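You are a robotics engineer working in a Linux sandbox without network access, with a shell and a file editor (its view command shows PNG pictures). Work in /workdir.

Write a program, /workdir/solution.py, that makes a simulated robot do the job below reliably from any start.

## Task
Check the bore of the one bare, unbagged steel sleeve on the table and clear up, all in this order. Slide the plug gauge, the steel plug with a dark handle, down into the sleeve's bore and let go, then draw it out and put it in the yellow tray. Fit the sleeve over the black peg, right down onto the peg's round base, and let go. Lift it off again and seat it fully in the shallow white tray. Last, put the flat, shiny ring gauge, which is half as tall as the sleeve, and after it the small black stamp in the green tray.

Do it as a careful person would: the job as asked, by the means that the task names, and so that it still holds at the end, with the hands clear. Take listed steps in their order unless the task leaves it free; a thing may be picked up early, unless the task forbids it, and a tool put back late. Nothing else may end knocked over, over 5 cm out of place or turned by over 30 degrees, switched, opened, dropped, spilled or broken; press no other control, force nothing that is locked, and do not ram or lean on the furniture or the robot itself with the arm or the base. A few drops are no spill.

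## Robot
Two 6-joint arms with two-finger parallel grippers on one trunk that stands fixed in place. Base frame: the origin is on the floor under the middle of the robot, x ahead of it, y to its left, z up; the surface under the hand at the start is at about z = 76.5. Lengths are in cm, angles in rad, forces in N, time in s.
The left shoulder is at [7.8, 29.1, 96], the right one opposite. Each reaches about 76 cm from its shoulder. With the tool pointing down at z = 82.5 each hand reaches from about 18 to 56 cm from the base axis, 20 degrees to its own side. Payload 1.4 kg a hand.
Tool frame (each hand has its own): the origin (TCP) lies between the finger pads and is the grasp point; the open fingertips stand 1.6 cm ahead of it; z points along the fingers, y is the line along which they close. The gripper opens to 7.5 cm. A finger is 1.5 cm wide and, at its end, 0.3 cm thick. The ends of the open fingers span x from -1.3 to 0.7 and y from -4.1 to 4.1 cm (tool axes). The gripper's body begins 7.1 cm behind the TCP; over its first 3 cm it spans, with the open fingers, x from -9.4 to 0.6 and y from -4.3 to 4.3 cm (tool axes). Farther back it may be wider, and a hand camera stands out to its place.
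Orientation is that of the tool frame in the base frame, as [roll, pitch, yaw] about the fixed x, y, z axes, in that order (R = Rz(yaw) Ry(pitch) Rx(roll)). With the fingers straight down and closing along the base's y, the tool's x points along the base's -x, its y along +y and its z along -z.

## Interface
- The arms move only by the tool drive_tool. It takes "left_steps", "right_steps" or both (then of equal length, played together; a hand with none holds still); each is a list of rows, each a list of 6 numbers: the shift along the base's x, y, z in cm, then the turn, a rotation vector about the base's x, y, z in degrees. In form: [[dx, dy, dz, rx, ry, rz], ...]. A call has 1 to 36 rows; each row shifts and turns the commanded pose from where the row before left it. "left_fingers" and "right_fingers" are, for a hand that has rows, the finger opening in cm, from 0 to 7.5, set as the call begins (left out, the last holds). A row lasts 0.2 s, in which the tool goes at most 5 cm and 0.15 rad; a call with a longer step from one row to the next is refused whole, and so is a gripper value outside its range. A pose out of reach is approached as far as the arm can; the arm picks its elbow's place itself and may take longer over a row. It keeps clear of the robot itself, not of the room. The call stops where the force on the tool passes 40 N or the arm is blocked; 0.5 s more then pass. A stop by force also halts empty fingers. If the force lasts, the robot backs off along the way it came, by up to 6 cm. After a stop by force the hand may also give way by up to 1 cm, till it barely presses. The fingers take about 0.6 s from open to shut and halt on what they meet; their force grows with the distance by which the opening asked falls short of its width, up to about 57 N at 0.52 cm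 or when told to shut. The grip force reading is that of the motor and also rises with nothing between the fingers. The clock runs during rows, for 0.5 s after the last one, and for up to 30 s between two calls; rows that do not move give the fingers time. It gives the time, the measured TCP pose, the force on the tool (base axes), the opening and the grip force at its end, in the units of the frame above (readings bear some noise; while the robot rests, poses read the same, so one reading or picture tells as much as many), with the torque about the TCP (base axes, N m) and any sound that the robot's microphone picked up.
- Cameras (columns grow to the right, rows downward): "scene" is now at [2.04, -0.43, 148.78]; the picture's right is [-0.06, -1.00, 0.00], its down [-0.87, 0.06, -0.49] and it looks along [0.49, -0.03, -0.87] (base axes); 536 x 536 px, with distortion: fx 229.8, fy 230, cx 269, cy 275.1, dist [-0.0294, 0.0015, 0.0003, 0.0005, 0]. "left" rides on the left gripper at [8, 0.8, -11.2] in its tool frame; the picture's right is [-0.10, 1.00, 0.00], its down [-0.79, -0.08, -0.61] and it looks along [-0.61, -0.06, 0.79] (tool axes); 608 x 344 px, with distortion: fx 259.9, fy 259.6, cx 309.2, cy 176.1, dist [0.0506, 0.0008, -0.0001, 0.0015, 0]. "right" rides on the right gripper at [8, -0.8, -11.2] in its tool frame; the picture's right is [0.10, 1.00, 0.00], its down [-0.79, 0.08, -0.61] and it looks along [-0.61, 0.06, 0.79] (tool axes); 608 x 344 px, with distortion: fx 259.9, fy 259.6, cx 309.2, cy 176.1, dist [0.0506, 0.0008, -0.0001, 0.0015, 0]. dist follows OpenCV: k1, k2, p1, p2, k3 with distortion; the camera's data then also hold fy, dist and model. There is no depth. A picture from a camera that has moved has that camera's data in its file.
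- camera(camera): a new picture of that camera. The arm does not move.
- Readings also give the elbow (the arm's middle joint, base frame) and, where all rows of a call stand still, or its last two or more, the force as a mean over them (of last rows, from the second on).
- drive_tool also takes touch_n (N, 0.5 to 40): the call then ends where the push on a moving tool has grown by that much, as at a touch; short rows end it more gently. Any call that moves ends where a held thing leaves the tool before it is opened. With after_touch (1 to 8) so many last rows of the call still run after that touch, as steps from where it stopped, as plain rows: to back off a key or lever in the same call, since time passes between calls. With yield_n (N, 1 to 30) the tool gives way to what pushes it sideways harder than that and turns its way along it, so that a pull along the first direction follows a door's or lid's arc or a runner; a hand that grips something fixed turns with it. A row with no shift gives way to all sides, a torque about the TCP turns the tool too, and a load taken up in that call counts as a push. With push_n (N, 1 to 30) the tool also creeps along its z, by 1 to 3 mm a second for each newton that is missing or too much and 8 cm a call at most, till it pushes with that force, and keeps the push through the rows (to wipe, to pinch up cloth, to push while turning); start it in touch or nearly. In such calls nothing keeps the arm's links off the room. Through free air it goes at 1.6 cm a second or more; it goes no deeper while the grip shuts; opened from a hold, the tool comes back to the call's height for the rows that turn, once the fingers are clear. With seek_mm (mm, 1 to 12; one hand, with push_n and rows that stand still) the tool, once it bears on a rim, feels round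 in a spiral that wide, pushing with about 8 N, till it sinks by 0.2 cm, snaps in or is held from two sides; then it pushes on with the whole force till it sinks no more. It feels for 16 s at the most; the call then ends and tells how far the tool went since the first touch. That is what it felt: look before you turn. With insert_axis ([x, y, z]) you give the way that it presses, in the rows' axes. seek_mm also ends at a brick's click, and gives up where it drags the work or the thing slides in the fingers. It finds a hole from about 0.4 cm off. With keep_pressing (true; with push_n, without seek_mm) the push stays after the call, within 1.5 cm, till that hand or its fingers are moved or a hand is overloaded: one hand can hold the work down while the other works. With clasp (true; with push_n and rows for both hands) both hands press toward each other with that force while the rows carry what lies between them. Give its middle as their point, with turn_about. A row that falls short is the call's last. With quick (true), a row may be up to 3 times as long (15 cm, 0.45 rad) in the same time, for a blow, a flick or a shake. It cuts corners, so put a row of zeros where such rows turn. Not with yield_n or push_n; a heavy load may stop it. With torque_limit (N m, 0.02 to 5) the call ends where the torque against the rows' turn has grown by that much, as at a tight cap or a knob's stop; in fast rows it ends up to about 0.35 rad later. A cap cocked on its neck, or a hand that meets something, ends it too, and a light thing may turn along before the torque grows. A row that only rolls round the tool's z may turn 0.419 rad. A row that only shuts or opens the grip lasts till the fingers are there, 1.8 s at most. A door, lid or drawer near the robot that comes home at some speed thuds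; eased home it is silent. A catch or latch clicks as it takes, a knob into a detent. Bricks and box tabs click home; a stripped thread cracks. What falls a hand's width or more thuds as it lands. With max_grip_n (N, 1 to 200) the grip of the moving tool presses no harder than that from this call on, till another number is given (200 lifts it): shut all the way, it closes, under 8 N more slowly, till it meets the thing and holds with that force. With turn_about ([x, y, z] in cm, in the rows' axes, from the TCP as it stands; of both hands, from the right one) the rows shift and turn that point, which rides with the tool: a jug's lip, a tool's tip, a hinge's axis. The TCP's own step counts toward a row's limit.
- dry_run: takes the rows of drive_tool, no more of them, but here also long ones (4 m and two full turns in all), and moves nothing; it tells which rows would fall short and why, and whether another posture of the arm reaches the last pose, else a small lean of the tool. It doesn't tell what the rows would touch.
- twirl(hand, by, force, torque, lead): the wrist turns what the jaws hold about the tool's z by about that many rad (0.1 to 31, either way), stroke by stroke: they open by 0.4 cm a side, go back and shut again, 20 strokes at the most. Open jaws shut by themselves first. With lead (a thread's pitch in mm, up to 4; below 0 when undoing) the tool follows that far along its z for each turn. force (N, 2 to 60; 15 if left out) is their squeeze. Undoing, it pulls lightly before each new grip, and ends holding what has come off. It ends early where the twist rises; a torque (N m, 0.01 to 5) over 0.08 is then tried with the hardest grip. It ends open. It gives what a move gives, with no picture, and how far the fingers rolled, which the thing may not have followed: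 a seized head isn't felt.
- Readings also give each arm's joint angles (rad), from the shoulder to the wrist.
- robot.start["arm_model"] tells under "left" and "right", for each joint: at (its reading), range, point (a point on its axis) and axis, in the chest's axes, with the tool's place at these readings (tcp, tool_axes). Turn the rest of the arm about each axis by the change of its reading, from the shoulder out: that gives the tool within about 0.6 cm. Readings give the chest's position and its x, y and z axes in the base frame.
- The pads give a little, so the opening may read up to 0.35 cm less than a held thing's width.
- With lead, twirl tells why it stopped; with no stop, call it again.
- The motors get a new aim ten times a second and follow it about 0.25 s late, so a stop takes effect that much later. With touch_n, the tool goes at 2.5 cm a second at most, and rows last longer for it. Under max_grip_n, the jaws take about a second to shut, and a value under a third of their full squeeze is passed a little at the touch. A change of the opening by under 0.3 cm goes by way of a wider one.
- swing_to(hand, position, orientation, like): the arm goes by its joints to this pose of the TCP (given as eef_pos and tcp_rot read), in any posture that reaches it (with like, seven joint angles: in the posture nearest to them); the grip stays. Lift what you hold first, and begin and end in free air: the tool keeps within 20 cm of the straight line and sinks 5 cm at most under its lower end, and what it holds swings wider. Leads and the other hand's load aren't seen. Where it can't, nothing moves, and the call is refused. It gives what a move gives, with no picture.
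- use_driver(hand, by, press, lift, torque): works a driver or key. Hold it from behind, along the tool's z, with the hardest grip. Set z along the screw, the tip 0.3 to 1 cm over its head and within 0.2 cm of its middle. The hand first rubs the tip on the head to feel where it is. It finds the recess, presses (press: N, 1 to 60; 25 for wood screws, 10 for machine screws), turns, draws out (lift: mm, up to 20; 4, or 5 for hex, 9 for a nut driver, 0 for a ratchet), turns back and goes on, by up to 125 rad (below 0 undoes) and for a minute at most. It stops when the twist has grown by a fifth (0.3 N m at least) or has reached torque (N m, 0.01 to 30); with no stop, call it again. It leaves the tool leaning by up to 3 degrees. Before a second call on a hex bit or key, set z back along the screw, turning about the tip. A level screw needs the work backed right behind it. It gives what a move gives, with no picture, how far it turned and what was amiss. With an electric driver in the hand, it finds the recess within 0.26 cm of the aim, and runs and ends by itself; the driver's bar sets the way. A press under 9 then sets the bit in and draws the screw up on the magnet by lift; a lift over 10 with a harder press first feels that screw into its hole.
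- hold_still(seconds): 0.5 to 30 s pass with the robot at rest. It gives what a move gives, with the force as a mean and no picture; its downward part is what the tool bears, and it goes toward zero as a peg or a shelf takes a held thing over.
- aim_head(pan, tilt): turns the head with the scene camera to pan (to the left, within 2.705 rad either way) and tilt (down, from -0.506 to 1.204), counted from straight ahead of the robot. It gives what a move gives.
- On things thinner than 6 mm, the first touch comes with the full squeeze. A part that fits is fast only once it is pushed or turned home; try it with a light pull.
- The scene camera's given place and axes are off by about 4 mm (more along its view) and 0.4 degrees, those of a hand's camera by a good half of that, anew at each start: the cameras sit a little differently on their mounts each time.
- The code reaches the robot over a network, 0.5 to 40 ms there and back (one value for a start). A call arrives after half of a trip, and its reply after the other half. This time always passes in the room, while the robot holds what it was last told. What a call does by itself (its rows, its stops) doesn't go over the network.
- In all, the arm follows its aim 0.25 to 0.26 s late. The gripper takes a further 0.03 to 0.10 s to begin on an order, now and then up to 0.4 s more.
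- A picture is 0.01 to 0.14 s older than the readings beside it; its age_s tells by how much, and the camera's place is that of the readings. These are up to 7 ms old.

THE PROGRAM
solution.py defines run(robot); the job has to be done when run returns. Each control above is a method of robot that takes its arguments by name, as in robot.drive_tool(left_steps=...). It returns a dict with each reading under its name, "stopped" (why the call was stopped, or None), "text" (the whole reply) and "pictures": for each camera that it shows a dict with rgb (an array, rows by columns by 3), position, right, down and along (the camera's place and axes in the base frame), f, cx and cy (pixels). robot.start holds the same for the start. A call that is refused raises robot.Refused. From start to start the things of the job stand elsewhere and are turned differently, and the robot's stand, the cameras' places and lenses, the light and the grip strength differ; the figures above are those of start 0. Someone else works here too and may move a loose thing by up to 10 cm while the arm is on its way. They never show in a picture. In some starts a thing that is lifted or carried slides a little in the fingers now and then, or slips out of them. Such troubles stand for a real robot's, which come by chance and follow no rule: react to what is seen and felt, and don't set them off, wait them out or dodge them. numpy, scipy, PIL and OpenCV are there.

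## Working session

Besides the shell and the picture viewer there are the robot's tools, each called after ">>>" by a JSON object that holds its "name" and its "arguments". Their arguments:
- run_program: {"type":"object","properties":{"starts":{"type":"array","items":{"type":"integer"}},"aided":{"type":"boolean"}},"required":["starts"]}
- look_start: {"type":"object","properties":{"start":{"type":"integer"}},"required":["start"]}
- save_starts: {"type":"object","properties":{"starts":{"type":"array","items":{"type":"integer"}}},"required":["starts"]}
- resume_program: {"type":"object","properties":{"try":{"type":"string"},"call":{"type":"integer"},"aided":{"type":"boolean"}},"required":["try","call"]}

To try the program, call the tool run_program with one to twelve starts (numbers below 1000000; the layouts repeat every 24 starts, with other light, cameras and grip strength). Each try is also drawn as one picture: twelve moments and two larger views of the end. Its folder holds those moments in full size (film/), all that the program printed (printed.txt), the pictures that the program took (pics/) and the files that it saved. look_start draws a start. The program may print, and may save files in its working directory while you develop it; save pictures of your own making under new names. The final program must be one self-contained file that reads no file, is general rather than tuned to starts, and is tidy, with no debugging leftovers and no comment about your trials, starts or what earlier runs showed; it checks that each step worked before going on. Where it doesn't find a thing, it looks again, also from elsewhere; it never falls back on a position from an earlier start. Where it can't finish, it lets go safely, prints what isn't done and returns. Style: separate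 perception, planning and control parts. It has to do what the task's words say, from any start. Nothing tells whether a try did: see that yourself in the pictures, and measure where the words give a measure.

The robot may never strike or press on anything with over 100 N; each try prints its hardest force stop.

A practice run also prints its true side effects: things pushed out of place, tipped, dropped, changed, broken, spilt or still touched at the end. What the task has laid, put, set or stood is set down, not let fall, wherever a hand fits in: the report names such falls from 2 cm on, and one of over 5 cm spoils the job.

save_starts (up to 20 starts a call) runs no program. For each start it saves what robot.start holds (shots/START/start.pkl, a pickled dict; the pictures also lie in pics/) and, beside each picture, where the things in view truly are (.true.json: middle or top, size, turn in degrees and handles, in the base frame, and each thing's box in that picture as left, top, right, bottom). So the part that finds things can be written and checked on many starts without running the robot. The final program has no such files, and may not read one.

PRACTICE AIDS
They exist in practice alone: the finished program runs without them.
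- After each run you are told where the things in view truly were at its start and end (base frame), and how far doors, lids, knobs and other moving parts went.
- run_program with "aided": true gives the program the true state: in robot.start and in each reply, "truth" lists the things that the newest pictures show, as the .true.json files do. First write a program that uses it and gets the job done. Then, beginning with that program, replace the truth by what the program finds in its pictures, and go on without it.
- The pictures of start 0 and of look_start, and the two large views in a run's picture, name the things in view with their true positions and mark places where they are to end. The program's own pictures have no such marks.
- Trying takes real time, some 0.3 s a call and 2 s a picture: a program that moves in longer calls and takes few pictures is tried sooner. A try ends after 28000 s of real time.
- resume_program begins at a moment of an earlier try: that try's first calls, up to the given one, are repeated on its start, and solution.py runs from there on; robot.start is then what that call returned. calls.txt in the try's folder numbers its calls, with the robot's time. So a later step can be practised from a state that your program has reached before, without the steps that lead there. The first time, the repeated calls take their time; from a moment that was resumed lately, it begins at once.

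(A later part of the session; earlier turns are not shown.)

```bash
cd /workdir; cat src/e_control.py
```

```text
# ======================================================================================
# Control
# ======================================================================================

STIFFNESS = np.array([80, 80, 80, 10, 10, 10]) * 100.0  # of each joint, in N cm per rad
FRICTION = np.array([2.0, 11.0, 7.5, 4.2, 4.5, 3.2]) * 1e-3  # first guess of the lag that it causes in each joint
SCATTER, CREEP = 2.5e-3, 1.5e-3  # how well a joint repeats, and the least change that counts as a move
BLOCKED = spread_of(1.5, 0.045)  # miss of the tool beyond which something must be in its way


class Stopped(Trouble):
    """A move ended before its time."""


class Arm:
    """Moves one hand.

    Its soft joints trail their aim by a bias, by their friction and by the weight that the hand
    bears. These are estimated as it goes, and the aim leads the joints by as much.
    """

    def __init__(self, robot, world, hand):
        self.robot, self.world, self.hand, self.chain = robot, world, hand, world.chains[hand]
        self.aim, self.lag = world.joints(hand), Estimate()
        self.lag.fade("bias", np.full(6, SCATTER))
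        self.lag.set("friction", FRICTION, 0.35 * FRICTION)
        self.bear(0.0)

    @property
    def tool(self):
        return self.world.tool(self.hand)

    @property
    def opening(self):
        return self.world.opening[self.hand]

    @property
    def load(self):
        return self.world.load(self.hand)

    @property
    def release_width(self):
        return min(self.opening + 3.0, OPEN)

    def held(self):
        """The pose of the load in tool axes; without one, that of the tool."""
        return inverse(self.tool) @ self.world.place(self.load) if self.load else np.eye(4)

    def bear(self, weight):
        """From the next move on carry so many newtons; below zero, press down with them."""
        self.lag.set("weight", [weight], np.array([0.15 * abs(weight)]))

    def lag_terms(self, joints, sense):
        """The matrix that turns bias, friction and weight into each joint's lag."""
        probes = joints + Estimate.STEP * np.eye(7, 6, -1)
        heights = (self.world.tool(self.hand, joints=probes) @ self.held() @ pose(1.5 * UP))[:, 2, 3]
        return np.c_[np.eye(6), np.diag(sense), (heights[1:] - heights[0]) / Estimate.STEP / STIFFNESS]

    def aim_for(self, joints, sense):
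        return joints + self.lag_terms(joints, sense) @ self.lag.mean

    def rebase(self):
        """Suppose that the arm is at rest on its aim, where it is not known what has become of that."""
        self.aim = self.aim_for(self.world.joints(self.hand), np.zeros(6))
        self.lag.loosen("bias", FRICTION)

    def learn(self, before, sense):
        """Refine the lag from where a free move has come to rest."""
        after = self.world.joints(self.hand)
        travel = min(np.abs(after - before).sum(), 1.0)
        self.lag.loosen("bias", np.full(6, 0.3e-3 + 1.5e-3 * np.sqrt(travel)))
        self.lag.loosen("friction", 0.2 * FRICTION * np.sqrt(travel))
        rub = self.aim - self.aim_for(after, np.zeros(6))
        slid = (sense != 0) & (np.abs(after - before) > CREEP)
        telling = slid | (np.abs(rub) > self.lag.mean[self.lag.slots["friction"]])
        terms = self.lag_terms(after, np.where(slid, sense, np.sign(rub)))
        miss = self.aim - after - terms @ self.lag.mean
        if (np.abs(twist_between(*self.chain.tool_at(np.array([after, after + telling * miss])))) > BLOCKED).any():
            note("blocked", 1e3 * miss)
            self.send(self.aim_for(after, np.zeros(6))[None])
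            self.rebase()
            raise Stopped("the hand has met something")
        weight = telling / (SCATTER ** 2 + (0.2 * miss) ** 2)
        self.lag.mean, self.lag.cov = self.lag.updated(self.lag.mean, terms, miss, weight)

    def drive(self, rows, **options):
        for first in range(0, len(rows), 36):
            reply = self.robot.drive_tool(**{f"{self.hand}_steps": rows[first:first + 36].tolist()}, **options)
            self.world.read(reply)
            if reply["stopped"]:
                self.aim = self.world.joints(self.hand)
            elif "out of reach" in reply["text"]:
                self.rebase()
            load = self.load
            if load and (self.opening < 1.0 or "left the tool" in (reply["stopped"] or "")):
                self.world.lose(load)
                self.bear(0.0)
                raise Stopped(f"the {load} has slipped out of the fingers")
            if reply["stopped"] or "out of reach" in reply["text"]:
                raise Stopped(reply["stopped"] or "a pose was out of reach")

    def send(self, aims):
        tools = self.chain.tool_at(np.r_[self.aim[None], aims])
        rows = twist_between(tools[:-1], tools[1:]) / [1, 1, 1, DEG, DEG, DEG]
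        split = int(np.ceil(max(np.linalg.norm(rows[:, :3], axis=1).max() / 4.8,
                                np.linalg.norm(rows[:, 3:], axis=1).max() / 8.3, 1)))
        self.aim = aims[-1]
        self.drive(np.r_[np.repeat(rows / split, split, axis=0), np.zeros((1, 6))])

    def run(self, path, pace, touching=False):
        """Lead the joints' readings through a path, at a pace in cm a row, easing in and out."""
        before = self.world.joints(self.hand)
        path = np.r_[before[None], path]
        steps = twist_between(self.chain.tool_at(path[:-1]), self.chain.tool_at(path[1:]))
        spans = np.maximum(np.linalg.norm(steps[:, :3], axis=1) / pace, np.linalg.norm(steps[:, 3:], axis=1) / 0.09)
        marks = np.r_[0, np.cumsum(spans + 1e-6)]
        count = int(np.ceil(marks[-1])) + 2 * (marks[-1] > 3)
        speeds = np.minimum(np.minimum(np.arange(1, count + 1), np.arange(count, 0, -1)), 3)
        times = marks[-1] * np.cumsum(speeds) / speeds.sum()
        aims, last, sense = [], before, np.zeros(6)
        for joints in np.stack([np.interp(times, marks, column) for column in path.T], 1):
            moving = np.abs(joints - last) > CREEP
            sense, last = np.where(moving, np.sign(joints - last), sense), np.where(moving, joints, last)
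            aims.append(self.aim_for(joints, sense))
        self.send(np.array(aims))
        if not touching:
            self.learn(before, sense)

    def trace(self, tools, pace, touching=False):
        """Go through a series of true tool poses."""
        joints, spare = self.world.joints_for(self.hand, tools)
        if spare.min() < 0 or self.chain.room(joints[-1]) < 0:
            raise Trouble("a pose is out of reach")
        self.run(joints, pace, touching)

    def glide(self, goal, pace, touching=False):
        """Go straight to a true tool pose."""
        self.trace(nudged(self.tool, np.linspace(0, 1, 9)[1:, None] * twist_between(self.tool, goal)), pace, touching)

    def nearest(self, goal):
        """A tool pose as near to a goal as the joints allow."""
        joints = self.world.joints_for(self.hand, goal)[0]
        return self.world.tool(self.hand, joints=self.chain.within(joints))

    def miss(self, goal):
        """How far the fingers, or the foot of what they hold, are from where a goal puts them."""
        shift = (goal @ self.held() - self.tool @ self.held())[:3, 3]
        return max(np.linalg.norm(shift * [1, 1, 0.6]), 8 * np.linalg.norm(twist_between(self.tool, goal)[3:]))

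    def reach(self, goal, pace, tolerance):
        """Go straight to a pose and correct until the readings agree with it."""
        for _ in range(4):
            if self.miss(goal) < tolerance:
                break
            self.glide(goal, pace)

    def travel(self, goal):
        """Go to a pose over whatever is in the way."""
        start, end = plan_route(self.world, self.hand, goal)
        self.reach(self.world.tool(self.hand, joints=start), 2.0, 0.5)
        self.run(np.linspace(self.world.joints(self.hand), end, 20)[1:], 2.2 if self.load else 3.5)
        self.reach(goal, 1.5, 0.6)

    def press(self, force):
        """Stay where the hand is and press straight down with so many newtons."""
        here, lower = self.world.joints_for(self.hand, raised(self.tool, np.array([0, -0.1 * force])))[0]
        self.bear(-force)
        self.send(np.linspace(self.aim, self.aim_for(here, np.clip((lower - here) / (2 * CREEP), -1, 1)), 4)[1:])

    def wiggle(self, middle, sway, rise=0.0):
        """Rock and twist the load about its own axis round a tool pose, rising meanwhile."""
        phase = np.linspace(0, 1, 25)[1:]
        size = sway * np.minimum(1, 4 * np.minimum(phase, 1 - phase))[:, None]
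        swings = size * np.c_[np.cos(4 * np.pi * phase), np.sin(4 * np.pi * phase), 3 * np.sin(6 * np.pi * phase)]
        pivot = self.held() @ pose(UP)
        tools = nudged(middle @ pivot, np.c_[np.outer(rise * phase, UP), swings]) @ inverse(pivot)
        joints = self.world.joints_for(self.hand, tools)[0]
        senses = np.clip(np.diff(np.r_[self.world.joints(self.hand)[None], joints], axis=0) / (2 * CREEP), -1, 1)
        self.send(np.array([self.aim_for(*row) for row in zip(joints, senses)]))

    def draw(self, rise):
        """Pull the load straight up out of a close fit, rocking it where it sticks."""
        start = self.tool
        self.bear(WEIGHT[self.load])
        for height in np.linspace(0, rise, int(np.ceil(rise / 1.6)) + 1)[1:]:
            self.glide(self.nearest(raised(start, height)), 0.4, touching=True)
            for sway in (0.7, 1.5, 2.5, None):
                risen = self.tool[2, 3] - start[2, 3]
                note("draw", height, risen)
                if risen > height - 0.65:
                    break
                if sway is None:
                    raise Stopped(f"the {self.load} sticks")
                self.wiggle(raised(start, risen), sway * DEG, height - risen)

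    def withdraw(self):
        """Open the hand and, if it is low, back off to where it has a view of what is under it."""
        if self.opening < OPEN - 0.3:
            self.fingers(self.release_width if self.opening > 1.0 else OPEN)
        if self.tool[2, 3] < TABLE + 11:
            look, above = approach_of(self.tool)
            self.reach(self.nearest(above), 0.8, 0.5)
            self.reach(self.nearest(look), 1.5, 1.0)

    def fingers(self, opening, force=200):
        self.drive(np.zeros((2, 6)), max_grip_n=force, **{f"{self.hand}_fingers": float(opening)})
```

```bash
cd /workdir; cat src/f_job.py
```

```text
# ======================================================================================
# Control: looking and handling by sight
# ======================================================================================

# Where the hands stand by, as swing and squint, and from which sides a hand looks for a missing thing.
LOOKOUTS = np.array([(65, 0), (110, -90), (55, -90), (0, -90), (-25, 0), (25, 0), (40, 90), (110, 0)]) * DEG
SQUINTS = np.array([0, 85, -85, 45, -45]) * DEG
LIGHT_GRIP = 5  # in N, so that a thing can swing between the pads
SLIDING = 0.9  # a thing that has slid farther in the fingers is grasped anew


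class Scout:
    """Takes pictures, and moves the hands out of the way or to where they see more."""

    def __init__(self, robot, world, arms):
        self.robot, self.world, self.arms = robot, world, arms

    def look(self, source):
        return self.world.observe(source, self.robot.camera(camera=source)["pictures"][source])

    def lacking(self, names):
        return [name for name in names if name not in self.world.things or self.world.things[name].missing]

    def park(self, hands=HANDS, lookout=LOOKOUTS[0]):
        for hand in hands:
            arm, goal = self.arms[hand], standby(self.world, hand, *lookout)
            if not arm.load and arm.miss(goal) > 3:
                arm.travel(goal)

    def seek(self, source, names):
        """Take a picture and search it for those of some things whose places are not known."""
        view, _ = self.look(source)
        for name in self.lacking(names):
            self.world.search(view, name)

    def survey(self, names):
        """Find things with the scene camera, failing that with the arms elsewhere, and with their cameras."""
        for count, lookout in enumerate(LOOKOUTS):
            with suppress(Trouble):
                self.park(lookout=lookout)
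            for source in ("scene", *HANDS) if count else ["scene"]:
                self.seek(source, names)
                if not self.lacking(names):
                    return

    def find(self, names):
        """Know where things are. If one is nowhere, doubt what was taken for known, and look farther."""
        world = self.world
        self.seek("scene", SHAPES)
        if self.lacking(names):
            self.survey(names)
        if self.lacking(names):
            world.doubted, world.back = [], np.inf
            for name, thing in world.things.items():
                thing.missing |= name not in FIXTURES and thing.host is None
            self.survey(dict.fromkeys([*names, *world.things]))
        if self.lacking(names):
            raise Unfound(f"cannot find the {' and the '.join(self.lacking(names))}")

    def hunt(self, name):
        """Look for a missing thing from several sides of where it was, with less and less demand on the picture."""
        world, place = self.world, self.world.left_at.get(name, self.world.place(name))
        hand, other = sorted(HANDS, key=lambda hand: apart(world.tool(hand), place))
        for squint, least in zip(SQUINTS, np.linspace(FOUND_CLOSE, 0.3, len(SQUINTS))):
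            goal = vantage(world, hand, place, squint)
            if self.lacking([name]) and goal is not None:
                self.park([other])
                self.arms[hand].travel(goal)
                world.search(self.look(hand)[0], name, fallen=name in world.left_at, least=least)

    def sight(self, hand, name):
        """Make sure with a hand's camera where a thing is; look round for it if it is not there."""
        world, before = self.world, self.world.place(name)
        view, seen = self.look(hand)
        if name not in seen:
            world.doubt(view, name)
            afar, seen = self.look("scene")
            if name not in seen and not any(world.search(picture, name, near=before) for picture in (view, afar)):
                raise Lost(f"the {name} is not where it was")
        if apart(before, world.place(name)) > 2.0:
            raise Trouble(f"the {name} has been moved")

    def glance(self, hand, name=None):
        """Refine the estimate from close by; a thing must not have gone meanwhile."""
        self.look(hand)
        if name and self.world.things[name].missing:
            raise Trouble(f"the {name} has been moved")


class Handler:
    """Picks things up and sets them down with one arm. While it sets one down, it keeps its goal and seat."""

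    def __init__(self, arm, scout):
        self.arm, self.scout, self.world, self.hand = arm, scout, arm.world, arm.hand
        self.goal = self.seat = None

    # Picking up.

    def approach(self, name, pick):
        """Go to where the hand has a good view of a thing that it is to grasp."""
        self.arm.travel(approach_of(self.world.place(name) @ pick.grip)[0])
        self.scout.sight(self.hand, name)

    def line_up(self, name, goal):
        """Bring the open fingers round a thing. Returns the width that they should close to."""
        arm, world = self.arm, self.world
        pick = plan_pick(world, name, goal, [self.hand])
        tolerance = 0.12 if pick.opening - pick.width < 2 else 0.2
        if abs(arm.opening - pick.opening) > 0.3:
            arm.fingers(pick.opening)
        if arm.miss(approach_of(world.place(name) @ pick.grip)[0]) > 2.5:
            self.approach(name, pick)
        for _ in range(3):
            arm.reach(approach_of(world.place(name) @ pick.grip)[1], 1.5, tolerance)
            self.scout.glance(self.hand, name)
            if arm.miss(approach_of(world.place(name) @ pick.grip)[1]) < 2 * tolerance:
                break
        arm.reach(world.place(name) @ pick.grip, 0.7, tolerance)
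        self.scout.glance(self.hand, name)
        arm.reach(world.place(name) @ pick.grip, 0.7, 1.5 * tolerance)
        return pick.width

    def swing_up(self):
        """Raise a toppled load about its foot in a light grip, till it hangs."""
        arm, name, start = self.arm, self.arm.load, self.arm.tool
        place = self.world.place(name)
        hanging = inverse(start) @ carried(name, place, start)
        swing = np.linspace(0, 1, 9)[1:, None] * twist_between(place, uprighted(place))[3:]
        foot = place[:3, 3] - UP * (place[2, 3] - apply(place, SHAPES[name].hull)[:, 2].min())
        path = pose(foot + turn(swing) @ (start[:3, 3] - foot), start[:3, :3])
        arm.fingers(0.0, LIGHT_GRIP)
        arm.trace(np.r_[path, raised(path[-1:], 2.0)], 0.5, touching=True)
        arm.fingers(0.0)
        self.world.put(name, self.hand, arm.tool @ hanging, 0.3, askew=True)

    def lift(self, host):
        """Lift what the hand has grasped clear of its host."""
        arm, start = self.arm, self.arm.tool
        arm.bear(WEIGHT[arm.load])
        if swings(arm.load, self.world.place(arm.load)):
            self.swing_up()
            start = raised(arm.tool, -2.0)
        elif host and not SHAPES[host].floor:
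            arm.draw(SHAPES[host].height - 1.0)
        else:
            arm.glide(raised(start, 1.2), 0.4)
        arm.glide(raised(start, 5.7), 0.7)
        note("lift", twist_between(start, arm.tool), arm.lag.mean[-1:])
        self.scout.glance(self.hand)

    def pick_up(self, name, goal):
        """Grasp and lift a thing; if it is seen to slide in the fingers, put it straight back."""
        arm, world = self.arm, self.world
        width = self.line_up(name, goal)
        thing, place = world.things[name], world.place(name)
        held, seat = pinched(inverse(arm.tool) @ place), inverse(world.place(thing.host)) @ place
        arm.fingers(0.0)
        if not -0.45 < arm.opening - width < 0.8:
            raise Trouble(f"the fingers did not close on the {name}")
        world.put(name, self.hand, arm.tool @ held, 0.08)
        self.lift(thing.host)
        if not thing.askew and np.linalg.norm((arm.held() - held)[:3, 3]) > SLIDING:
            self.goal, self.seat = goal_for(name, thing.host), seat
            self.land()
            raise Trouble(f"the {name} has slid in the fingers")

    # Setting down.

    def over_seat(self, height=0.0, aside=np.zeros(3)):
        """The tool pose that holds the load so high over its seat."""
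        return pose(height * UP + aside) @ self.world.place(self.goal.host) @ self.seat @ inverse(self.arm.held())

    @property
    def height(self):
        """How high the load is over its seat."""
        return (inverse(self.world.place(self.goal.host)) @ self.world.place(self.arm.load) - self.seat)[2, 3]

    def carry(self):
        """Choose a seat and bring the load over it."""
        arm, goal, name = self.arm, self.goal, self.arm.load
        for _ in range(3):
            grip = inverse(arm.held())
            cost, self.seat = best_seat(self.world, self.hand, name, grip, goal, arm.release_width, TILTS)
            if not np.isfinite(cost):
                raise Lost(f"the {name} cannot be set down as it is held")
            note("seat", cost, self.seat[:3, 3], lean_of(self.seat) / DEG)
            arm.travel(arrival_of(goal, self.over_seat()))
            (self.scout.sight if goal.host else self.scout.glance)(self.hand, goal.host)
            grip = inverse(arm.held())
            if seat_costs(self.world, self.hand, name, grip, goal, self.seat[None], arm.release_width)[0] < cost + 1:
                break

    def align(self, height, tolerance, aside=np.zeros(3)):
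        for _ in range(3):
            self.arm.reach(self.over_seat(height, aside), 0.6, tolerance)
            self.scout.glance(self.hand, self.goal.host)
            if self.arm.miss(self.over_seat(height, aside)) < 1.6 * tolerance:
                break

    def lower(self):
        """Lower the load onto a floor."""
        for height in (self.goal.depth + 0.8, 1.0):
            if self.height > height:
                self.align(height, 0.25)
        for _ in range(3):
            self.arm.glide(self.over_seat(-0.25), 0.3, touching=True)
            note("down", self.height, twist_between(self.arm.tool, self.over_seat()))
            if self.height < 0.35:
                break
            self.scout.glance(self.hand)

    def enter(self):
        """Start the load into a close fit: on the rim it is rocked, then lifted and lined up anew."""
        arm, goal = self.arm, self.goal
        if self.height > goal.depth + 0.7 > goal.entry + 1.2:
            self.align(goal.depth + 0.7, 0.15)
        attempt = 0
        while self.height > goal.entry - 0.4:
            if attempt == 6:
                raise Trouble(f"the {arm.load} does not go into the fit")
            aside = 0.2 * (attempt > 0) * spin(UP, 2.4 * (attempt - 1)) @ unit(arm.tool[:3, 0] * [1, 1, 0])
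            attempt += 1
            arm.bear(WEIGHT[arm.load])
            self.align(goal.entry + 0.55, 0.12, aside)
            arm.glide(self.over_seat(goal.entry - 0.9, aside), 0.25, touching=True)
            note("enter", self.height, twist_between(arm.tool, self.over_seat()))
            if self.height > goal.entry - 0.4:
                arm.bear(0.0)
                arm.wiggle(self.over_seat(self.height, aside), 2.5 * DEG, -0.2)
                note("rock", self.height, twist_between(arm.tool, self.over_seat()))

    def fit(self):
        """Slide the load home, rocking it where it sticks. Its host is loose and follows it."""
        arm, host = self.arm, self.goal.host
        self.enter()
        self.world.centre(host, arm.load)
        for sway in (0.0, 1.0, 1.0, 1.5, 1.5, 2.2, 3.0):
            if sway:
                arm.bear(-2.0 * sway)
                arm.wiggle(self.over_seat(self.height), sway * DEG, -min(self.height, 0.6))
            else:
                arm.glide(self.over_seat(-0.2), 0.3, touching=True)
            note("wiggle", self.height, twist_between(arm.tool, self.over_seat()))
            self.world.centre(host, arm.load)
            if self.height < 0.3:
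                break
            self.scout.glance(self.hand)

    def settle(self):
        """Press the load down lightly till it sinks no more, so that it is sure to rest on something."""
        for _ in range(5):
            before = self.arm.tool[2, 3]
            self.arm.press(3.0)
            note("settle", before - self.arm.tool[2, 3])
            if self.arm.tool[2, 3] > before - 0.3:
                return
        raise Lost(f"nothing bears the {self.arm.load}")

    def let_go(self, resting, host):
        """Open the hand on a thing that rests on its host, and back away."""
        self.arm.press(0.0)
        self.world.release(self.arm.load, host, resting, 0.2)
        self.arm.withdraw()

    def land(self):
        """Bring the load down onto its seat, make sure that it is there, and let go."""
        world, name, goal = self.world, self.arm.load, self.goal
        (self.fit if goal.entry else self.lower)()
        self.settle()
        self.scout.glance(self.hand)
        note("seated", self.height)
        if self.height > 0.4:
            raise Trouble(f"the {name} does not go right down")
        resting = world.place(goal.host) @ self.seat if goal.entry else world.grounded(name, goal.seat)
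        self.let_go(resting, goal.host)
        if goal.entry:
            world.put(name, goal.host, resting, 0.03)
            world.estimate.loosen(goal.host, world.play(goal.host, 0.25))
        self.scout.sight(self.hand, name)

    def set_down(self, goal):
        self.goal = goal
        self.carry()
        self.land()

    # After a trouble.

    def back_off(self):
        """Get the hand into free air."""
        arm, world = self.arm, self.world
        if arm.load:
            if world.place(arm.load)[2, 3] < TABLE + 6:
                arm.draw(TABLE + 6.5 - world.place(arm.load)[2, 3])
            self.scout.glance(self.hand)
        else:
            arm.withdraw()

    def set_down_below(self):
        arm = self.arm
        with suppress(Trouble):
            arm.glide(arm.nearest(raised(arm.tool, TABLE - self.world.place(arm.load)[2, 3])), 0.3, touching=True)
            self.settle()
        if arm.load:
            self.let_go(self.world.place(arm.load), None)


# ======================================================================================
# The job
# ======================================================================================

ALONG = np.arange(-4.5, 4.6, 1.5)  # spots along a tray, from its middle
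STEPS = [(words, name, goal_for(name, *place)) for words, name, *place in [
    ("slide the plug gauge into the sleeve", "plug", "sleeve"),
    ("put the plug gauge in the yellow tray", "plug", "yellow tray", ALONG),
    ("fit the sleeve over the peg", "sleeve", "peg"),
    ("seat the sleeve in the white tray", "sleeve", "white tray", 0.9 * ALONG),
    ("put the ring gauge in the green tray", "ring", "green tray", [-4, -3.2, 3.2, 4]),
    ("put the stamp in the green tray", "stamp", "green tray", ALONG),
]]
ATTEMPTS = 8


class Job:
    """Goes through the steps, checks each one and tries it again after a trouble."""

    def __init__(self, robot):
        self.world, self.faults = World(robot.start), (Trouble, robot.Refused, ArithmeticError, ValueError)
        arms = {hand: Arm(robot, self.world, hand) for hand in HANDS}
        self.scout = Scout(robot, self.world, arms)
        self.handlers = {hand: Handler(arm, self.scout) for hand, arm in arms.items()}
        self.aside, self.done = None, 0

    def holder(self):
        return next((handler for handler in self.handlers.values() if handler.arm.load), None)

    def approach(self, name, goal):
        """Bring the best hand to a thing, with the other one out of the way."""
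        pick = plan_pick(self.world, name, goal)
        self.scout.park([hand for hand in HANDS if hand != pick.hand])
        self.handlers[pick.hand].approach(name, pick)
        return self.handlers[pick.hand]

    def transfer(self, name, goal):
        if not self.holder():
            self.scout.find([goal.host, name])
            self.approach(name, goal).pick_up(name, goal)
        self.holder().set_down(goal)
        if not is_at(self.world, name, goal):
            raise Trouble(f"the {name} has not stayed in its place")

    def recover(self, name, afresh):
        """Get the hands clear and learn what has become of a thing; to begin afresh, set it down or look again."""
        for handler in self.handlers.values():
            handler.back_off()
        if self.holder():
            if afresh:
                self.holder().set_down(self.aside)
        elif name in self.world.things:
            self.world.things[name].missing |= afresh
            self.scout.hunt(name)

    def attempt(self, words, name, goal):
        """Do one step, trying again after troubles; returns whether it is done."""
        trouble = None
        for count in range(ATTEMPTS):
            try:
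                if trouble:
                    self.recover(name, afresh=isinstance(trouble, Lost) or count % 3 == 0)
                self.transfer(name, goal)
                return True
            except self.faults as error:
                trouble = error
                print(f"Trying to {words}: {trouble}.")
                if isinstance(trouble, Unfound):
                    break
        return False

    def holds(self, name, goal, seen):
        """Whether a thing is still where it was put, as seen from afar or else from close by."""
        if name not in seen:
            with suppress(Trouble):
                self.approach(name, goal)
        return is_at(self.world, name, goal)

    def first_undone(self):
        """The number of the first step whose result has not held."""
        self.scout.park()
        _, seen = self.scout.look("scene")
        return next((k for k, (_, name, goal) in enumerate(STEPS)
                     if not goal.entry and not self.holds(name, goal, seen)), len(STEPS))

    def explore(self):
        """Find the fixtures, then the loose things near them, and free spots where a thing could be set aside."""
        self.scout.survey(FIXTURES)
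        if not self.world.things:
            raise Unfound("cannot find the trays and the peg")
        self.world.bound(self.scout.look("scene")[0])
        self.scout.survey(SHAPES)
        self.aside = spots_between(np.array([self.world.place(name)[:2, 3] for name in self.world.things]))

    def work(self):
        """Do the steps in order, and do them again from the first one whose result has not held."""
        for _ in range(3):
            while self.done < len(STEPS):
                if not self.attempt(*STEPS[self.done]):
                    return
                self.done += 1
            self.done = self.first_undone()
            if self.done == len(STEPS):
                return

    def clear(self, handler):
        """Empty a hand, on a free spot or else straight below, and take it out of the way."""
        with suppress(*self.faults):
            if handler.arm.load:
                self.recover(handler.arm.load, afresh=True)
        with suppress(*self.faults):
            if handler.arm.load:
                handler.set_down_below()
            if handler.arm.tool[2, 3] < TABLE + 11:
                handler.arm.withdraw()
            self.scout.park([handler.hand])

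    def run(self):
        try:
            self.explore()
            self.work()
        except self.faults as trouble:
            print(f"Cannot go on: {trouble}.")
        for handler in self.handlers.values():
            self.clear(handler)
        for words, _, _ in STEPS[self.done:]:
            print(f"Not done: {words}.")


def run(robot):
    Job(robot).run()
```

```bash
cd /workdir; cat src/c_world.py
```

```text
# ======================================================================================
# Perception: one joint estimate of the arms, the cameras and the things
# ======================================================================================

def spread_of(shift, swing):
    return np.r_[np.broadcast_to(shift, 3), np.broadcast_to(swing, 3)]


SLACK = spread_of(0.13, 0.35 * DEG)  # play of the tool beyond its joints' offsets
FIXTURES = ["peg", "yellow tray", "green tray", "white tray"]
FITS = {"plug": ("sleeve", 0.0), "sleeve": ("peg", 1.2)}  # what a thing fits closely, and the height of its seat

# Edge scores that bear out a known thing, from close by and from afar.
SEEN, SEEN_AFAR = 0.35, 0.22
# Edge scores that find a thing anew, from afar and from close by; a pose askew needs a little more.
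FOUND = {"peg": 0.36, "yellow tray": 0.42, "green tray": 0.42, "white tray": 0.5,
         "stamp": 0.53, "ring": 0.38, "sleeve": 0.3, "plug": 0.28}
FOUND_CLOSE, ASKEW = 0.43, 0.06

# How far a search goes: round a former place, for a pushed thing, and for one that has moved in the fingers.
NEAR = 14.0
SHIFTS = np.pad(np.mgrid[-1.5:1.5:25j, -1.5:1.5:25j].reshape(2, -1).T, ((0, 0), (0, 4)))
SLIDES = np.arange(-0.6, 6.1, 0.2)
SWINGS, WIDE_SWINGS = np.arange(-8, 9, 4) * DEG, np.arange(-40, 41, 4) * DEG


def between_pads(name, helds):
    """Whether a thing at these poses in tool axes could be in the fingers' grip."""
    return SHAPES[name].gap(apply(inverse(helds), PADS)).min(-1) < 0


class Estimate:
    """A Gaussian over named blocks of numbers."""
    STEP = 1e-4

    def __init__(self):
        self.mean, self.cov, self.slots = np.zeros(0), np.zeros((0, 0)), {}

    def fade(self, key, spread, keep=0.0):
        """Let a block forget: wholly, so that it is zero with that spread, or but for a part."""
        if key not in self.slots:
            self.slots[key] = slice(len(self.mean), len(self.mean) + len(spread))
            self.mean, self.cov = np.pad(self.mean, (0, len(spread))), np.pad(self.cov, (0, len(spread)))
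        slot = self.slots[key]
        self.mean[slot] *= keep
        self.cov[slot] *= keep
        self.cov[:, slot] *= keep
        self.loosen(key, spread * np.sqrt(1 - keep ** 2))

    def set(self, key, mean, spread):
        self.fade(key, spread)
        self.mean[self.slots[key]] = mean

    def loosen(self, key, spread):
        """Add doubt: a spread for each number, or rows that each are one sigma of a joint change."""
        changes = np.diag(spread) if np.ndim(spread) == 1 else spread
        self.cov[self.slots[key], self.slots[key]] += changes.T @ changes

    def probes(self, state):
        """The state itself, then the state with each number changed a little."""
        return state + self.STEP * np.eye(len(state) + 1, len(state), -1)

    def updated(self, state, slope, miss, weight):
        """Mean and covariance after measurements that miss by so much at this state."""
        info = slope.T @ (slope * weight[:, None])
        cov = np.linalg.solve(np.eye(len(state)) + self.cov @ info, self.cov)
        return self.mean + cov @ slope.T @ (weight * (miss + slope @ (state - self.mean))), (cov + cov.T) / 2


@dataclass
class Thing:
    """Where a thing is kept: its pose in its host's axes (a hand, another thing or none).

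    One that is askew does not stand flat on its host, or does not hang straight in the hand.
    """
    host: str
    anchor: np.ndarray
    askew: bool = False
    missing: bool = False


class World:
    """What is known of the arms and the things.

    An arm's true pose differs from its reading by joint offsets, a shift of its base and
    some slack that changes as it moves; these are estimated along with the things' poses.
    """

    def __init__(self, start):
        chest = pose(start["chest position"], np.array(start["chest axes"]).T)
        self.chains = {hand: Chain(start["arm_model"][hand], chest) for hand in HANDS}
        self.reading, self.opening, self.looked_from = {}, {}, {}
        self.things, self.left_at, self.doubted = {}, {}, []
        self.inward, self.front, self.back = np.zeros(2), -np.inf, np.inf
        self.estimate, self.random = Estimate(), np.random.default_rng(0)
        self.read(start)
        self.mounts = {hand: inverse(self.reading[hand]) @ camera_pose(start["pictures"][hand]) for hand in HANDS}
        self.estimate.fade("scene", spread_of([0.3, 0.3, 0.5], 0.35 * DEG))
        for name in SHAPES:
            self.estimate.fade(name, np.zeros(6))
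        for hand in HANDS:
            self.estimate.fade((hand, "offsets"), np.full(6, 2.2 * DEG))
            self.estimate.fade((hand, "base"), np.full(3, 2.5))
            self.estimate.fade((hand, "slack"), SLACK)
            self.estimate.fade((hand, "mount"), spread_of(0.25, 0.3 * DEG))
            self.looked_from[hand] = self.joints(hand)
            probes = self.estimate.probes(self.estimate.mean)
            tips = self.tool(hand, probes)[:, :3, 3]
            slope = (tips[1:] - tips[0]).T / Estimate.STEP
            self.estimate.mean, self.estimate.cov = self.estimate.updated(probes[0], slope, np.zeros(3), np.ones(3))

    def read(self, reply):
        for hand in HANDS:
            axes = Rotation.from_euler("xyz", reply[f"{hand}_tcp_rot"]).as_matrix()
            self.reading[hand] = pose(reply[f"{hand}_eef_pos"], axes)
            self.opening[hand] = float(reply[f"{hand}_opening"])

    # Poses, for the best estimate or for a stack of states.

    def part(self, key, states):
        return (self.estimate.mean if states is None else states)[..., self.estimate.slots[key]]

    def joints(self, hand):
        return self.chains[hand].solve(self.reading[hand])[0]

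    def tool(self, hand, states=None, joints=None):
        """The tool's true pose, now or when the joints read as given."""
        joints = self.joints(hand) if joints is None else joints
        tool = self.chains[hand].tool_at(joints + self.part((hand, "offsets"), states))
        return pose(self.part((hand, "base"), states)) @ nudged(tool, self.part((hand, "slack"), states))

    def joints_for(self, hand, tools):
        """The joint readings that give true tool poses, and the length to spare."""
        tools = nudged(pose(-self.part((hand, "base"), None)) @ tools, -self.part((hand, "slack"), None))
        joints, spare = self.chains[hand].solve(tools)
        return joints - self.part((hand, "offsets"), None), spare

    def place(self, name, states=None):
        """The pose of a thing or a hand; with no name, that of the table's top."""
        if name is None:
            return standing(0, 0)
        if name in HANDS:
            return self.tool(name, states)
        thing = self.things[name]
        return self.place(thing.host, states) @ nudged(thing.anchor, self.part(name, states))

    def camera(self, view, states=None):
        if view.source == "scene":
            return view.given @ nudged(np.eye(4), self.part("scene", states))
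        mount = nudged(self.mounts[view.source], self.part((view.source, "mount"), states))
        return self.tool(view.source, states) @ mount

    def put(self, name, host, place, shift, askew=False):
        """Note anew where a thing is, give or take a shift."""
        self.things[name] = Thing(host, inverse(self.place(host)) @ place, askew)
        self.estimate.fade(name, np.zeros(6))
        self.estimate.loosen(name, self.play(name, shift))

    def centre(self, name, other):
        """Note that a standing thing has followed another that is fitted to it."""
        shift = (self.place(other) - self.place(name))[:3, 3] * [1, 1, 0]
        self.things[name].anchor[:3, 3] += shift @ self.place(self.things[name].host)[:3, :3]
        self.estimate.loosen(name, self.play(name, 0.15))

    def load(self, hand):
        return next((name for name, thing in self.things.items() if thing.host == hand), None)

    def grounded(self, name, floor=0.0):
        """The pose of a thing once it rests right below where it is, on a floor so high."""
        rest = SHAPES[name].rest(self.place(name))
        frame = uprighted(self.place(name) @ inverse(rest))
        return raised(frame, TABLE + floor - frame[2, 3]) @ rest

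    def release(self, name, host, place, shift):
        """Note that a thing has left a hand."""
        self.put(name, host, place, shift)
        self.left_at[name] = place

    def lose(self, name):
        """Note that a thing has fallen, and suppose it right below."""
        self.release(name, *self.resting(name, self.grounded(name)), 0.5)
        self.things[name].missing = True

    def play(self, name, shift):
        """The ways in which a thing may have moved by about so much, as rows of twists.

        In the fingers it mostly slides down, and it may swing about the line between the pads.
        """
        shape, thing = SHAPES[name], self.things[name]
        if thing.host in HANDS:
            down, swing = -self.tool(thing.host)[2, :3], np.array([0, 0.12, 0])
            return shift * np.r_[[np.r_[down, 0, 0, 0], np.r_[np.cross(swing, thing.anchor[:3, 3]), swing]],
                                 np.diag(spread_of(0.15, 0.02))]
        if thing.askew:
            swings = 0.15 * np.eye(3)
            return shift * np.r_[np.eye(3, 6), np.c_[np.cross(thing.anchor[:3, 2] * shape.height / 2, swings), swings]]
        return shift * np.diag([1, 1, 0.02, 0, 0, 0 if shape.round else 1 / shape.half[0]])

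    # Matching the estimate with a picture.

    def blockers(self, view, name, state=None):
        """The solids that may hide a thing."""
        solids = [(PLATE, np.eye(4))] + view.arms
        for hand in HANDS if view.source == "scene" else [view.source]:
            solids += hand_solids(self.tool(hand, state), self.opening[hand])[:6 if view.source == "scene" else 5]
        for other, thing in self.things.items():
            if other != name and not thing.missing:
                solids += [(solid, self.place(other, state)) for solid in SHAPES[other].solids]
        return solids

    def contour(self, view, name, state):
        view.camera, shape = self.camera(view, state), SHAPES[name]
        return contour_of(view, shape.solids, shape.rings, self.place(name, state), self.blockers(view, name, state))

    def score(self, view, name, state):
        """How well the picture bears out a thing's pose, and the share of it that is in sight."""
        contour, place, host = self.contour(view, name, state), self.place(name, state), self.things[name].host
        if len(contour) < 10:
            return 0.0, 0.0
        if host in HANDS and not between_pads(name, inverse(self.tool(host, state)) @ place):
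            return 0.0, contour.share
        edges = contour.agreement(view, view.project(apply(place, contour.points)), view.blur_at(place[:3, 3]))
        if host is None:
            edges *= 0.5 + 0.5 * shading_of(view, SHAPES[name], place[None], self.blockers(view, name, state))[0]
        return edges / SHAPES[name].crisp, contour.share

    def climb(self, view, names, state, basis, count):
        """Cross-entropy search for the state that best fits the edges; basis rows are one sigma long."""
        middle, cov = np.zeros(len(basis)), np.eye(len(basis))
        for stage in range(7):
            offsets = self.random.multivariate_normal(middle, cov, count if stage == 0 else max(count // 4, 120))
            states = state + offsets @ basis
            back, tracks = inverse(self.camera(view, states)), []
            for name in names:
                contour = self.contour(view, name, state + middle @ basis)
                if len(contour) >= 10:
                    tracks.append((contour, view.pixels(apply(back @ self.place(name, states), contour.points))))
            if not tracks:
                break
            scatter = np.median(np.concatenate([pixels.std(0).max(1) for _, pixels in tracks]))
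            scores = sum(len(c) * c.agreement(view, pixels, 0.5 * scatter) for c, pixels in tracks)
            best = offsets[np.argsort(-scores)[:14]]
            middle, cov = best.mean(0), 1.2 * np.cov(best.T) + 0.06 * cov
            if scatter < 1.2:
                break
        return state + middle @ basis

    def nudge(self, view, name, state, cov):
        """Search one thing's pose alone."""
        sizes, ways = np.linalg.eigh(cov)
        basis = np.zeros((6, len(state)))
        basis[:, self.estimate.slots[name]] = (ways * np.sqrt(np.maximum(sizes, 0))).T
        return self.climb(view, [name], state, basis, 300)

    def refine(self, view, name, state, shift):
        play = self.play(name, shift)
        return self.nudge(view, name, state, play.T @ play)

    def marks(self, names):
        return [name for name in names if not self.things[name].missing and self.things[name].host not in HANDS]

    def lock_on(self, view, names):
        """Search the camera's pose, then that of each thing, as far as they are in doubt."""
        state, cov = self.estimate.mean, self.estimate.cov
        cameras = self.camera(view, self.estimate.probes(state))
        slope = twist_between(cameras[0], cameras[1:]).T / Estimate.STEP
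        doubt = slope @ cov @ slope.T
        basis = np.linalg.solve(np.linalg.cholesky(doubt), slope @ cov)
        count, rounds = (3000, 6) if doubt[3:, 3:].trace() > (2 * DEG) ** 2 else (500, 3)
        tries = [self.climb(view, self.marks(names), state, 1.3 * basis, count) for _ in range(rounds)]
        state = max(tries, key=lambda tried: self.support(view, names, tried))
        for name in names:
            slot = self.estimate.slots[name]
            state = self.nudge(view, name, state, 2 * (cov - basis.T @ basis)[slot, slot])
        return state

    def support(self, view, names, state):
        """How well the picture bears out the standing things taken together; not a number if none is in sight."""
        marks = [self.score(view, name, state) for name in self.marks(names)]
        scores, shares = np.array([mark for mark in marks if mark[1] > 0.25] or [(np.nan, 1.0)]).T
        return scores @ shares / shares.sum()

    def lock_afresh(self, view, names, state):
        """Search again with more doubt about the arm, and keep that doubt if it helps."""
        cov = self.estimate.cov.copy()
        self.estimate.loosen((view.source, "offsets"), np.full(6, 1.5 * DEG))
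        for name in self.marks(names):
            self.estimate.loosen(name, self.play(name, 0.3))
        other = self.lock_on(view, names)
        note("RELOCK", self.support(view, names, other), self.support(view, names, state))
        if self.support(view, names, other) > SEEN + 0.08:
            return other
        self.estimate.cov = cov
        return state

    def slides(self, view, name, state):
        """States that fit the picture best with a held thing slid down or swung in the fingers."""
        tool, anchor, slot = self.tool(view.source, state), self.things[name].anchor, self.estimate.slots[name]
        slid = pose(np.outer(SLIDES, -tool[2, :3])) @ inverse(tool) @ self.place(name, state)
        blur, choices = 3 * view.blur_at(tool[:3, 3]), []
        for swing in WIDE_SWINGS if self.things[name].askew else SWINGS:
            helds = pose(axes=spin(np.array([0, 1.0, 0]), swing)) @ slid
            helds = helds[between_pads(name, helds)]
            if len(helds):
                states = np.tile(state, (len(helds), 1))
                states[:, slot] = twist_between(anchor, helds)
                contour = self.contour(view, name, states[len(helds) // 3])
                scores = contour.agreement(view, view.project(apply(tool @ helds, contour.points)), blur)
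                choices.append((scores.max() - 0.1 * abs(swing), states[scores.argmax()]))
        near = self.play(name, 1.0) * np.r_[0.3, 0.6, np.full(6, 0.6)][:, None]
        best = sorted(choices, key=lambda choice: -choice[0])[:4]
        return [self.nudge(view, name, other, near.T @ near) for other in [state] + [other for _, other in best]]

    def shifts(self, view, name, state):
        """The state that fits the picture best with a standing thing shifted a little."""
        contour, states = self.contour(view, name, state), np.tile(state, (len(SHIFTS), 1))
        states[:, self.estimate.slots[name]] += SHIFTS
        places = self.place(name, states)
        scores = contour.agreement(view, view.project(apply(places, contour.points)), view.blur_at(places[0, :3, 3]))
        return [self.refine(view, name, states[scores.argmax()], 0.1)]

    def follow(self, view, name, state):
        """Take a thing at the fingers to have slid or shifted only if the picture clearly says so."""
        (score, share), held = self.score(view, name, state), self.things[name].host in HANDS
        if not held and (share < 0.3 or SHAPES[name].floor or apart(self.place(name), self.tool(view.source)) > 10):
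            return state
        others = (self.slides if held else self.shifts)(view, name, state)
        scores, shares = np.array([self.score(view, name, other) for other in others]).T
        scores *= np.sqrt(np.minimum(shares / max(share, 0.1), 1))
        if max(scores) < (1.15 * max(score, 0.1) + 0.05 if held else max(score, SEEN) + 0.05):
            return state
        best = others[np.argmax(scores)]
        note("FOLLOW", name, score, max(scores), self.part(name, best - state))
        shift = 1.0 if held else 0.5 * np.linalg.norm(self.part(name, best - state))
        self.estimate.loosen(name, self.play(name, shift))
        return best

    def fit(self, view, names, state):
        """Update the estimate from the edges of things, and of the empty fingers."""
        hand = view.source
        for reach in (3, 2, 2) if hand in HANDS else (1.5, 1.5):
            probes = self.estimate.probes(state)
            back = inverse(self.camera(view, probes))
            tracks = [(self.contour(view, name, state), self.place(name, probes),
                       1.0 if SHAPES[name].floor else 0.5, reach) for name in names]
            if hand in HANDS and not self.load(hand):
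                for side, solids in FINGERS.items():
                    places = self.tool(hand, probes) @ pose([0, side * self.opening[hand] / 2, 0])
                    contour = contour_of(view, solids, (), places[0])
                    tracks.append((contour.only(contour.points[:, 2] > -0.9), places, 1.0, reach ** 2 - 1))
            rows = []
            for contour, places, noise, far in tracks:
                if len(contour) >= 6:
                    pixels = view.pixels(apply(back @ places, contour.points))
                    miss, trust = contour.nearest_edges(view, pixels[0], far)
                    weight = trust / (1 + (2.5 * miss / far) ** 2)
                    weight *= min(1.0, 16 / max(weight.sum(), 1)) / noise ** 2
                    rows.append((((pixels[1:] - pixels[0]) * contour.normals).sum(-1).T / Estimate.STEP, miss, weight))
            if not rows:
                return
            state, cov = self.estimate.updated(state, *map(np.concatenate, zip(*rows)))
        self.estimate.mean, self.estimate.cov = state, cov
        view.camera = self.camera(view)

    def observe(self, source, picture):
        """Take in a picture. Returns its view and the names of the things that it bears out."""
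        view, travel = View(source, picture), 0.0
        if source == "scene":
            view.arms = [solid for hand in HANDS for solid in self.chains[hand].solids(self.joints(hand))]
        else:
            self.reading[source] = view.given @ inverse(self.mounts[source])
            travel = np.abs(self.joints(source) - self.looked_from[source]).sum()
            self.estimate.fade((source, "slack"), SLACK, np.exp(-0.03 - travel))
            self.estimate.loosen((source, "offsets"), np.full(6, 0.08 * DEG * np.sqrt(travel)))
            self.looked_from[source] = self.joints(source)
        names = self.marks(self.things) if source == "scene" else \
            [name for name, thing in self.things.items() if thing.host not in HANDS or thing.host == source]
        for name in names:
            self.estimate.loosen(name, self.play(name, 0.03))
        state, seen = self.lock_on(view, names), []
        if source in HANDS and self.support(view, names, state) < SEEN:
            state = self.lock_afresh(view, names, state)
        for name in names if source in HANDS else ():
            state = self.follow(view, name, state)
        for name in names:
            thing, (score, share) = self.things[name], self.score(view, name, state)
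            enough = SEEN_AFAR if source == "scene" or thing.host == source else SEEN
            if share > 0.18 and score > enough + 0.12 * thing.missing:
                seen.append(name)
                thing.missing = False
            else:
                state[self.estimate.slots[name]] = self.part(name, None)
                thing.missing |= share > 0.5 and score < 0.55 * enough and thing.host not in HANDS
        self.fit(view, seen, state)
        return view, seen

    # Finding things.

    def distance(self, spots):
        """How far spots on the table are from the nearer arm's foot."""
        return np.min([np.linalg.norm(spots - chain.foot[:2], axis=1) for chain in self.chains.values()], axis=0)

    def bound(self, view):
        """Note the strip that the work lies in: from the table's edge to the last tray. Stock stands behind it."""
        places = np.array([self.place(name)[:2, 3] for name in self.things])
        self.inward, edge = front_edge(view, self.blockers(view, None), places)
        self.front, self.back = edge - 2, max((places @ self.inward).max() + 2, edge + 30)

    def free_spots(self, view, name, step, near, crowded=False):
        """Places in the strip, within reach and in sight; unless they may be crowded, where no other thing stands."""
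        spots = table_spots(step).reshape(-1, 2)
        spots = spots[self.distance(spots) < 72 if near is None else np.linalg.norm(spots - near[:2, 3], axis=1) < NEAR]
        spots = spots[(spots @ self.inward > self.front) & (spots @ self.inward < self.back + 10 * (name in FIXTURES))]
        points = on_table(spots, 0.5)
        free = view.shows(points, [(PLATE, np.eye(4))])
        for other, thing in self.things.items():
            if other != name and not thing.missing and thing.host is None and not crowded:
                local, shape = apply(inverse(self.place(other)), points), SHAPES[other]
                free &= shape.gap(local) > 0.7 * SHAPES[name].half[1]
                if SHAPES[name].floor:
                    free &= (np.abs(local[:, :2]) > shape.half).any(1)
        return spots[free]

    def resting(self, name, place):
        """What a thing found at a pose on the table rests on, and its pose there."""
        host, seat = FITS.get(name, (None, 0))
        if host in self.things and apart(place, self.place(host)) < 1.0 and lean_of(place) < 0.1:
            return host, raised(self.place(host), seat)
        for other, thing in self.things.items():
            shape, local = SHAPES[other], (inverse(self.place(other)) @ place)[:2, 3]
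            if shape.floor and not SHAPES[name].floor and not thing.missing and (np.abs(local) < shape.half).all():
                return other, raised(place, shape.floor)
        return None, place

    def doubt(self, view, name):
        """A close look has not borne a thing out: if it should have, note that it is not there."""
        if self.score(view, name, None)[1] > 0.4:
            self.things[name].missing = True
            if self.things[name].host is None or self.things[name].askew:
                self.doubted.append((name, self.place(name)))

    def trust(self, name, place):
        """Less than 1 for a place out of easy reach; nothing where a close look has shown that a thing is not."""
        if any(other == name and apart(place, empty) < 2.0 for other, empty in self.doubted):
            return 0.0
        return 1 - (0 if SHAPES[name].floor else 0.35) * np.clip((self.distance(place[None, :2, 3])[0] - 55) / 12, 0, 1)

    def guesses(self, view, name, near):
        """Where a thing may stand by a coarse scan of a picture, as host, pose and doubt."""
        shape, step = SHAPES[name], 1.0 if SHAPES[name].floor else 0.5
        places = scan(view, shape, np.eye(4), self.free_spots(view, name, step, near), step, self.blockers(view, name))
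        guesses = [(*self.resting(name, place), 0.7 * step) for place in places]
        host, seat = FITS.get(name, (None, 0))
        if name in self.things and host in self.marks(self.things):
            guesses.append((host, raised(self.place(host), seat), 0.03))
        return guesses

    def guesses_askew(self, view, name):
        """Where a thing may lean or lie round the place where it left the hand, or stick part way in its fit."""
        shape, blockers = SHAPES[name], self.blockers(view, name)
        spots = self.free_spots(view, name, 1.0, self.left_at[name], crowded=True)
        guesses = [(*self.resting(name, place), 0.8, True)
                   for rest in shape.falls for place in scan(view, shape, rest, spots, 1.0, blockers)]
        host, seat = FITS.get(name, (None, 0))
        if host in self.marks(self.things) and apart(self.place(host), self.left_at[name]) < NEAR:
            heights = np.arange(seat + 1, SHAPES[host].height)
            guesses += [(host, place, 0.3, True) for place in raised(self.place(host), heights)]
        return guesses

    def gaps(self, points, ignore):
        """How far points are from the robot's base plate and from the standing things not ignored."""
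        out = PLATE.gap(points)
        for name, thing in self.things.items():
            if name not in ignore and thing.host not in HANDS:
                out = np.minimum(out, SHAPES[name].gap(apply(inverse(self.place(name)), points)))
        return out

    def oddness(self, name, place):
        """By about how far a fallen thing would sink into the table or into others, or hang in the air."""
        shape = SHAPES[name]
        points = apply(place, np.concatenate([solid.points for solid in shape.solids]))
        low = points[:, 2].min() - TABLE
        sunk = -min(low, self.gaps(points, [name, *FITS.get(name, ())]).min())
        lying = shape.toppled(place) and lean_of(place) > 80 * DEG
        afloat = min(self.gaps(points, [name]).min(), low if lying else np.inf)
        return np.clip(max(sunk - 0.3, afloat - 0.6), 0, 3)

    def weigh(self, view, name, host, place, shift, askew=False):
        """Refine a guess. Returns how well the picture bears it out, and the guess as refined."""
        self.put(name, host, place, 0.0, askew)
        state = self.estimate.mean
        for size in (shift, 0.6 * shift, 0.3 * shift) if askew else [shift]:
            state = self.refine(view, name, state, size)
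        (score, share), place = self.score(view, name, state), self.place(name, state)
        score *= min(1.0, share + (0.15 if host is None or askew else 0.45))
        score *= self.trust(name, place) if view.eye[2] > TABLE + 35 or score < FOUND_CLOSE else 1
        if askew:
            score *= min(1.0, self.contour(view, name, state).roundness / 0.18)
            score -= ASKEW + 0.25 * self.oddness(name, place)
        return score, host, place, 1.0 if askew else 4 * shift, askew

    def search(self, view, name, near=None, fallen=False, least=FOUND_CLOSE):
        """Look for a thing all over a picture, or near a pose; note its place if it is there."""
        thing = self.things.get(name)
        before = thing and (thing.host, self.place(name), 0.3, thing.askew)
        view.camera = self.camera(view)
        guesses = self.guesses(view, name, near) + ([before] + self.guesses_askew(view, name) if fallen else [])
        finds = [self.weigh(view, name, *guess) for guess in guesses]
        note("finds", name, [(round(float(f[0]), 2), f[1], f[2][:3, 3].round(1).tolist(), round(lean_of(f[2]) / DEG)) for f in sorted(finds, key=lambda f: -f[0])[:3]])
        score, *found = max(finds, key=lambda find: find[0], default=(0.0,))
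        if score > (FOUND[name] if view.source == "scene" else least):
            self.put(name, *found)
            self.fit(view, [name], self.estimate.mean)
            return True
        if before:
            self.put(name, *before)
            self.things[name].missing = True
        else:
            self.things.pop(name, None)
        return False
```

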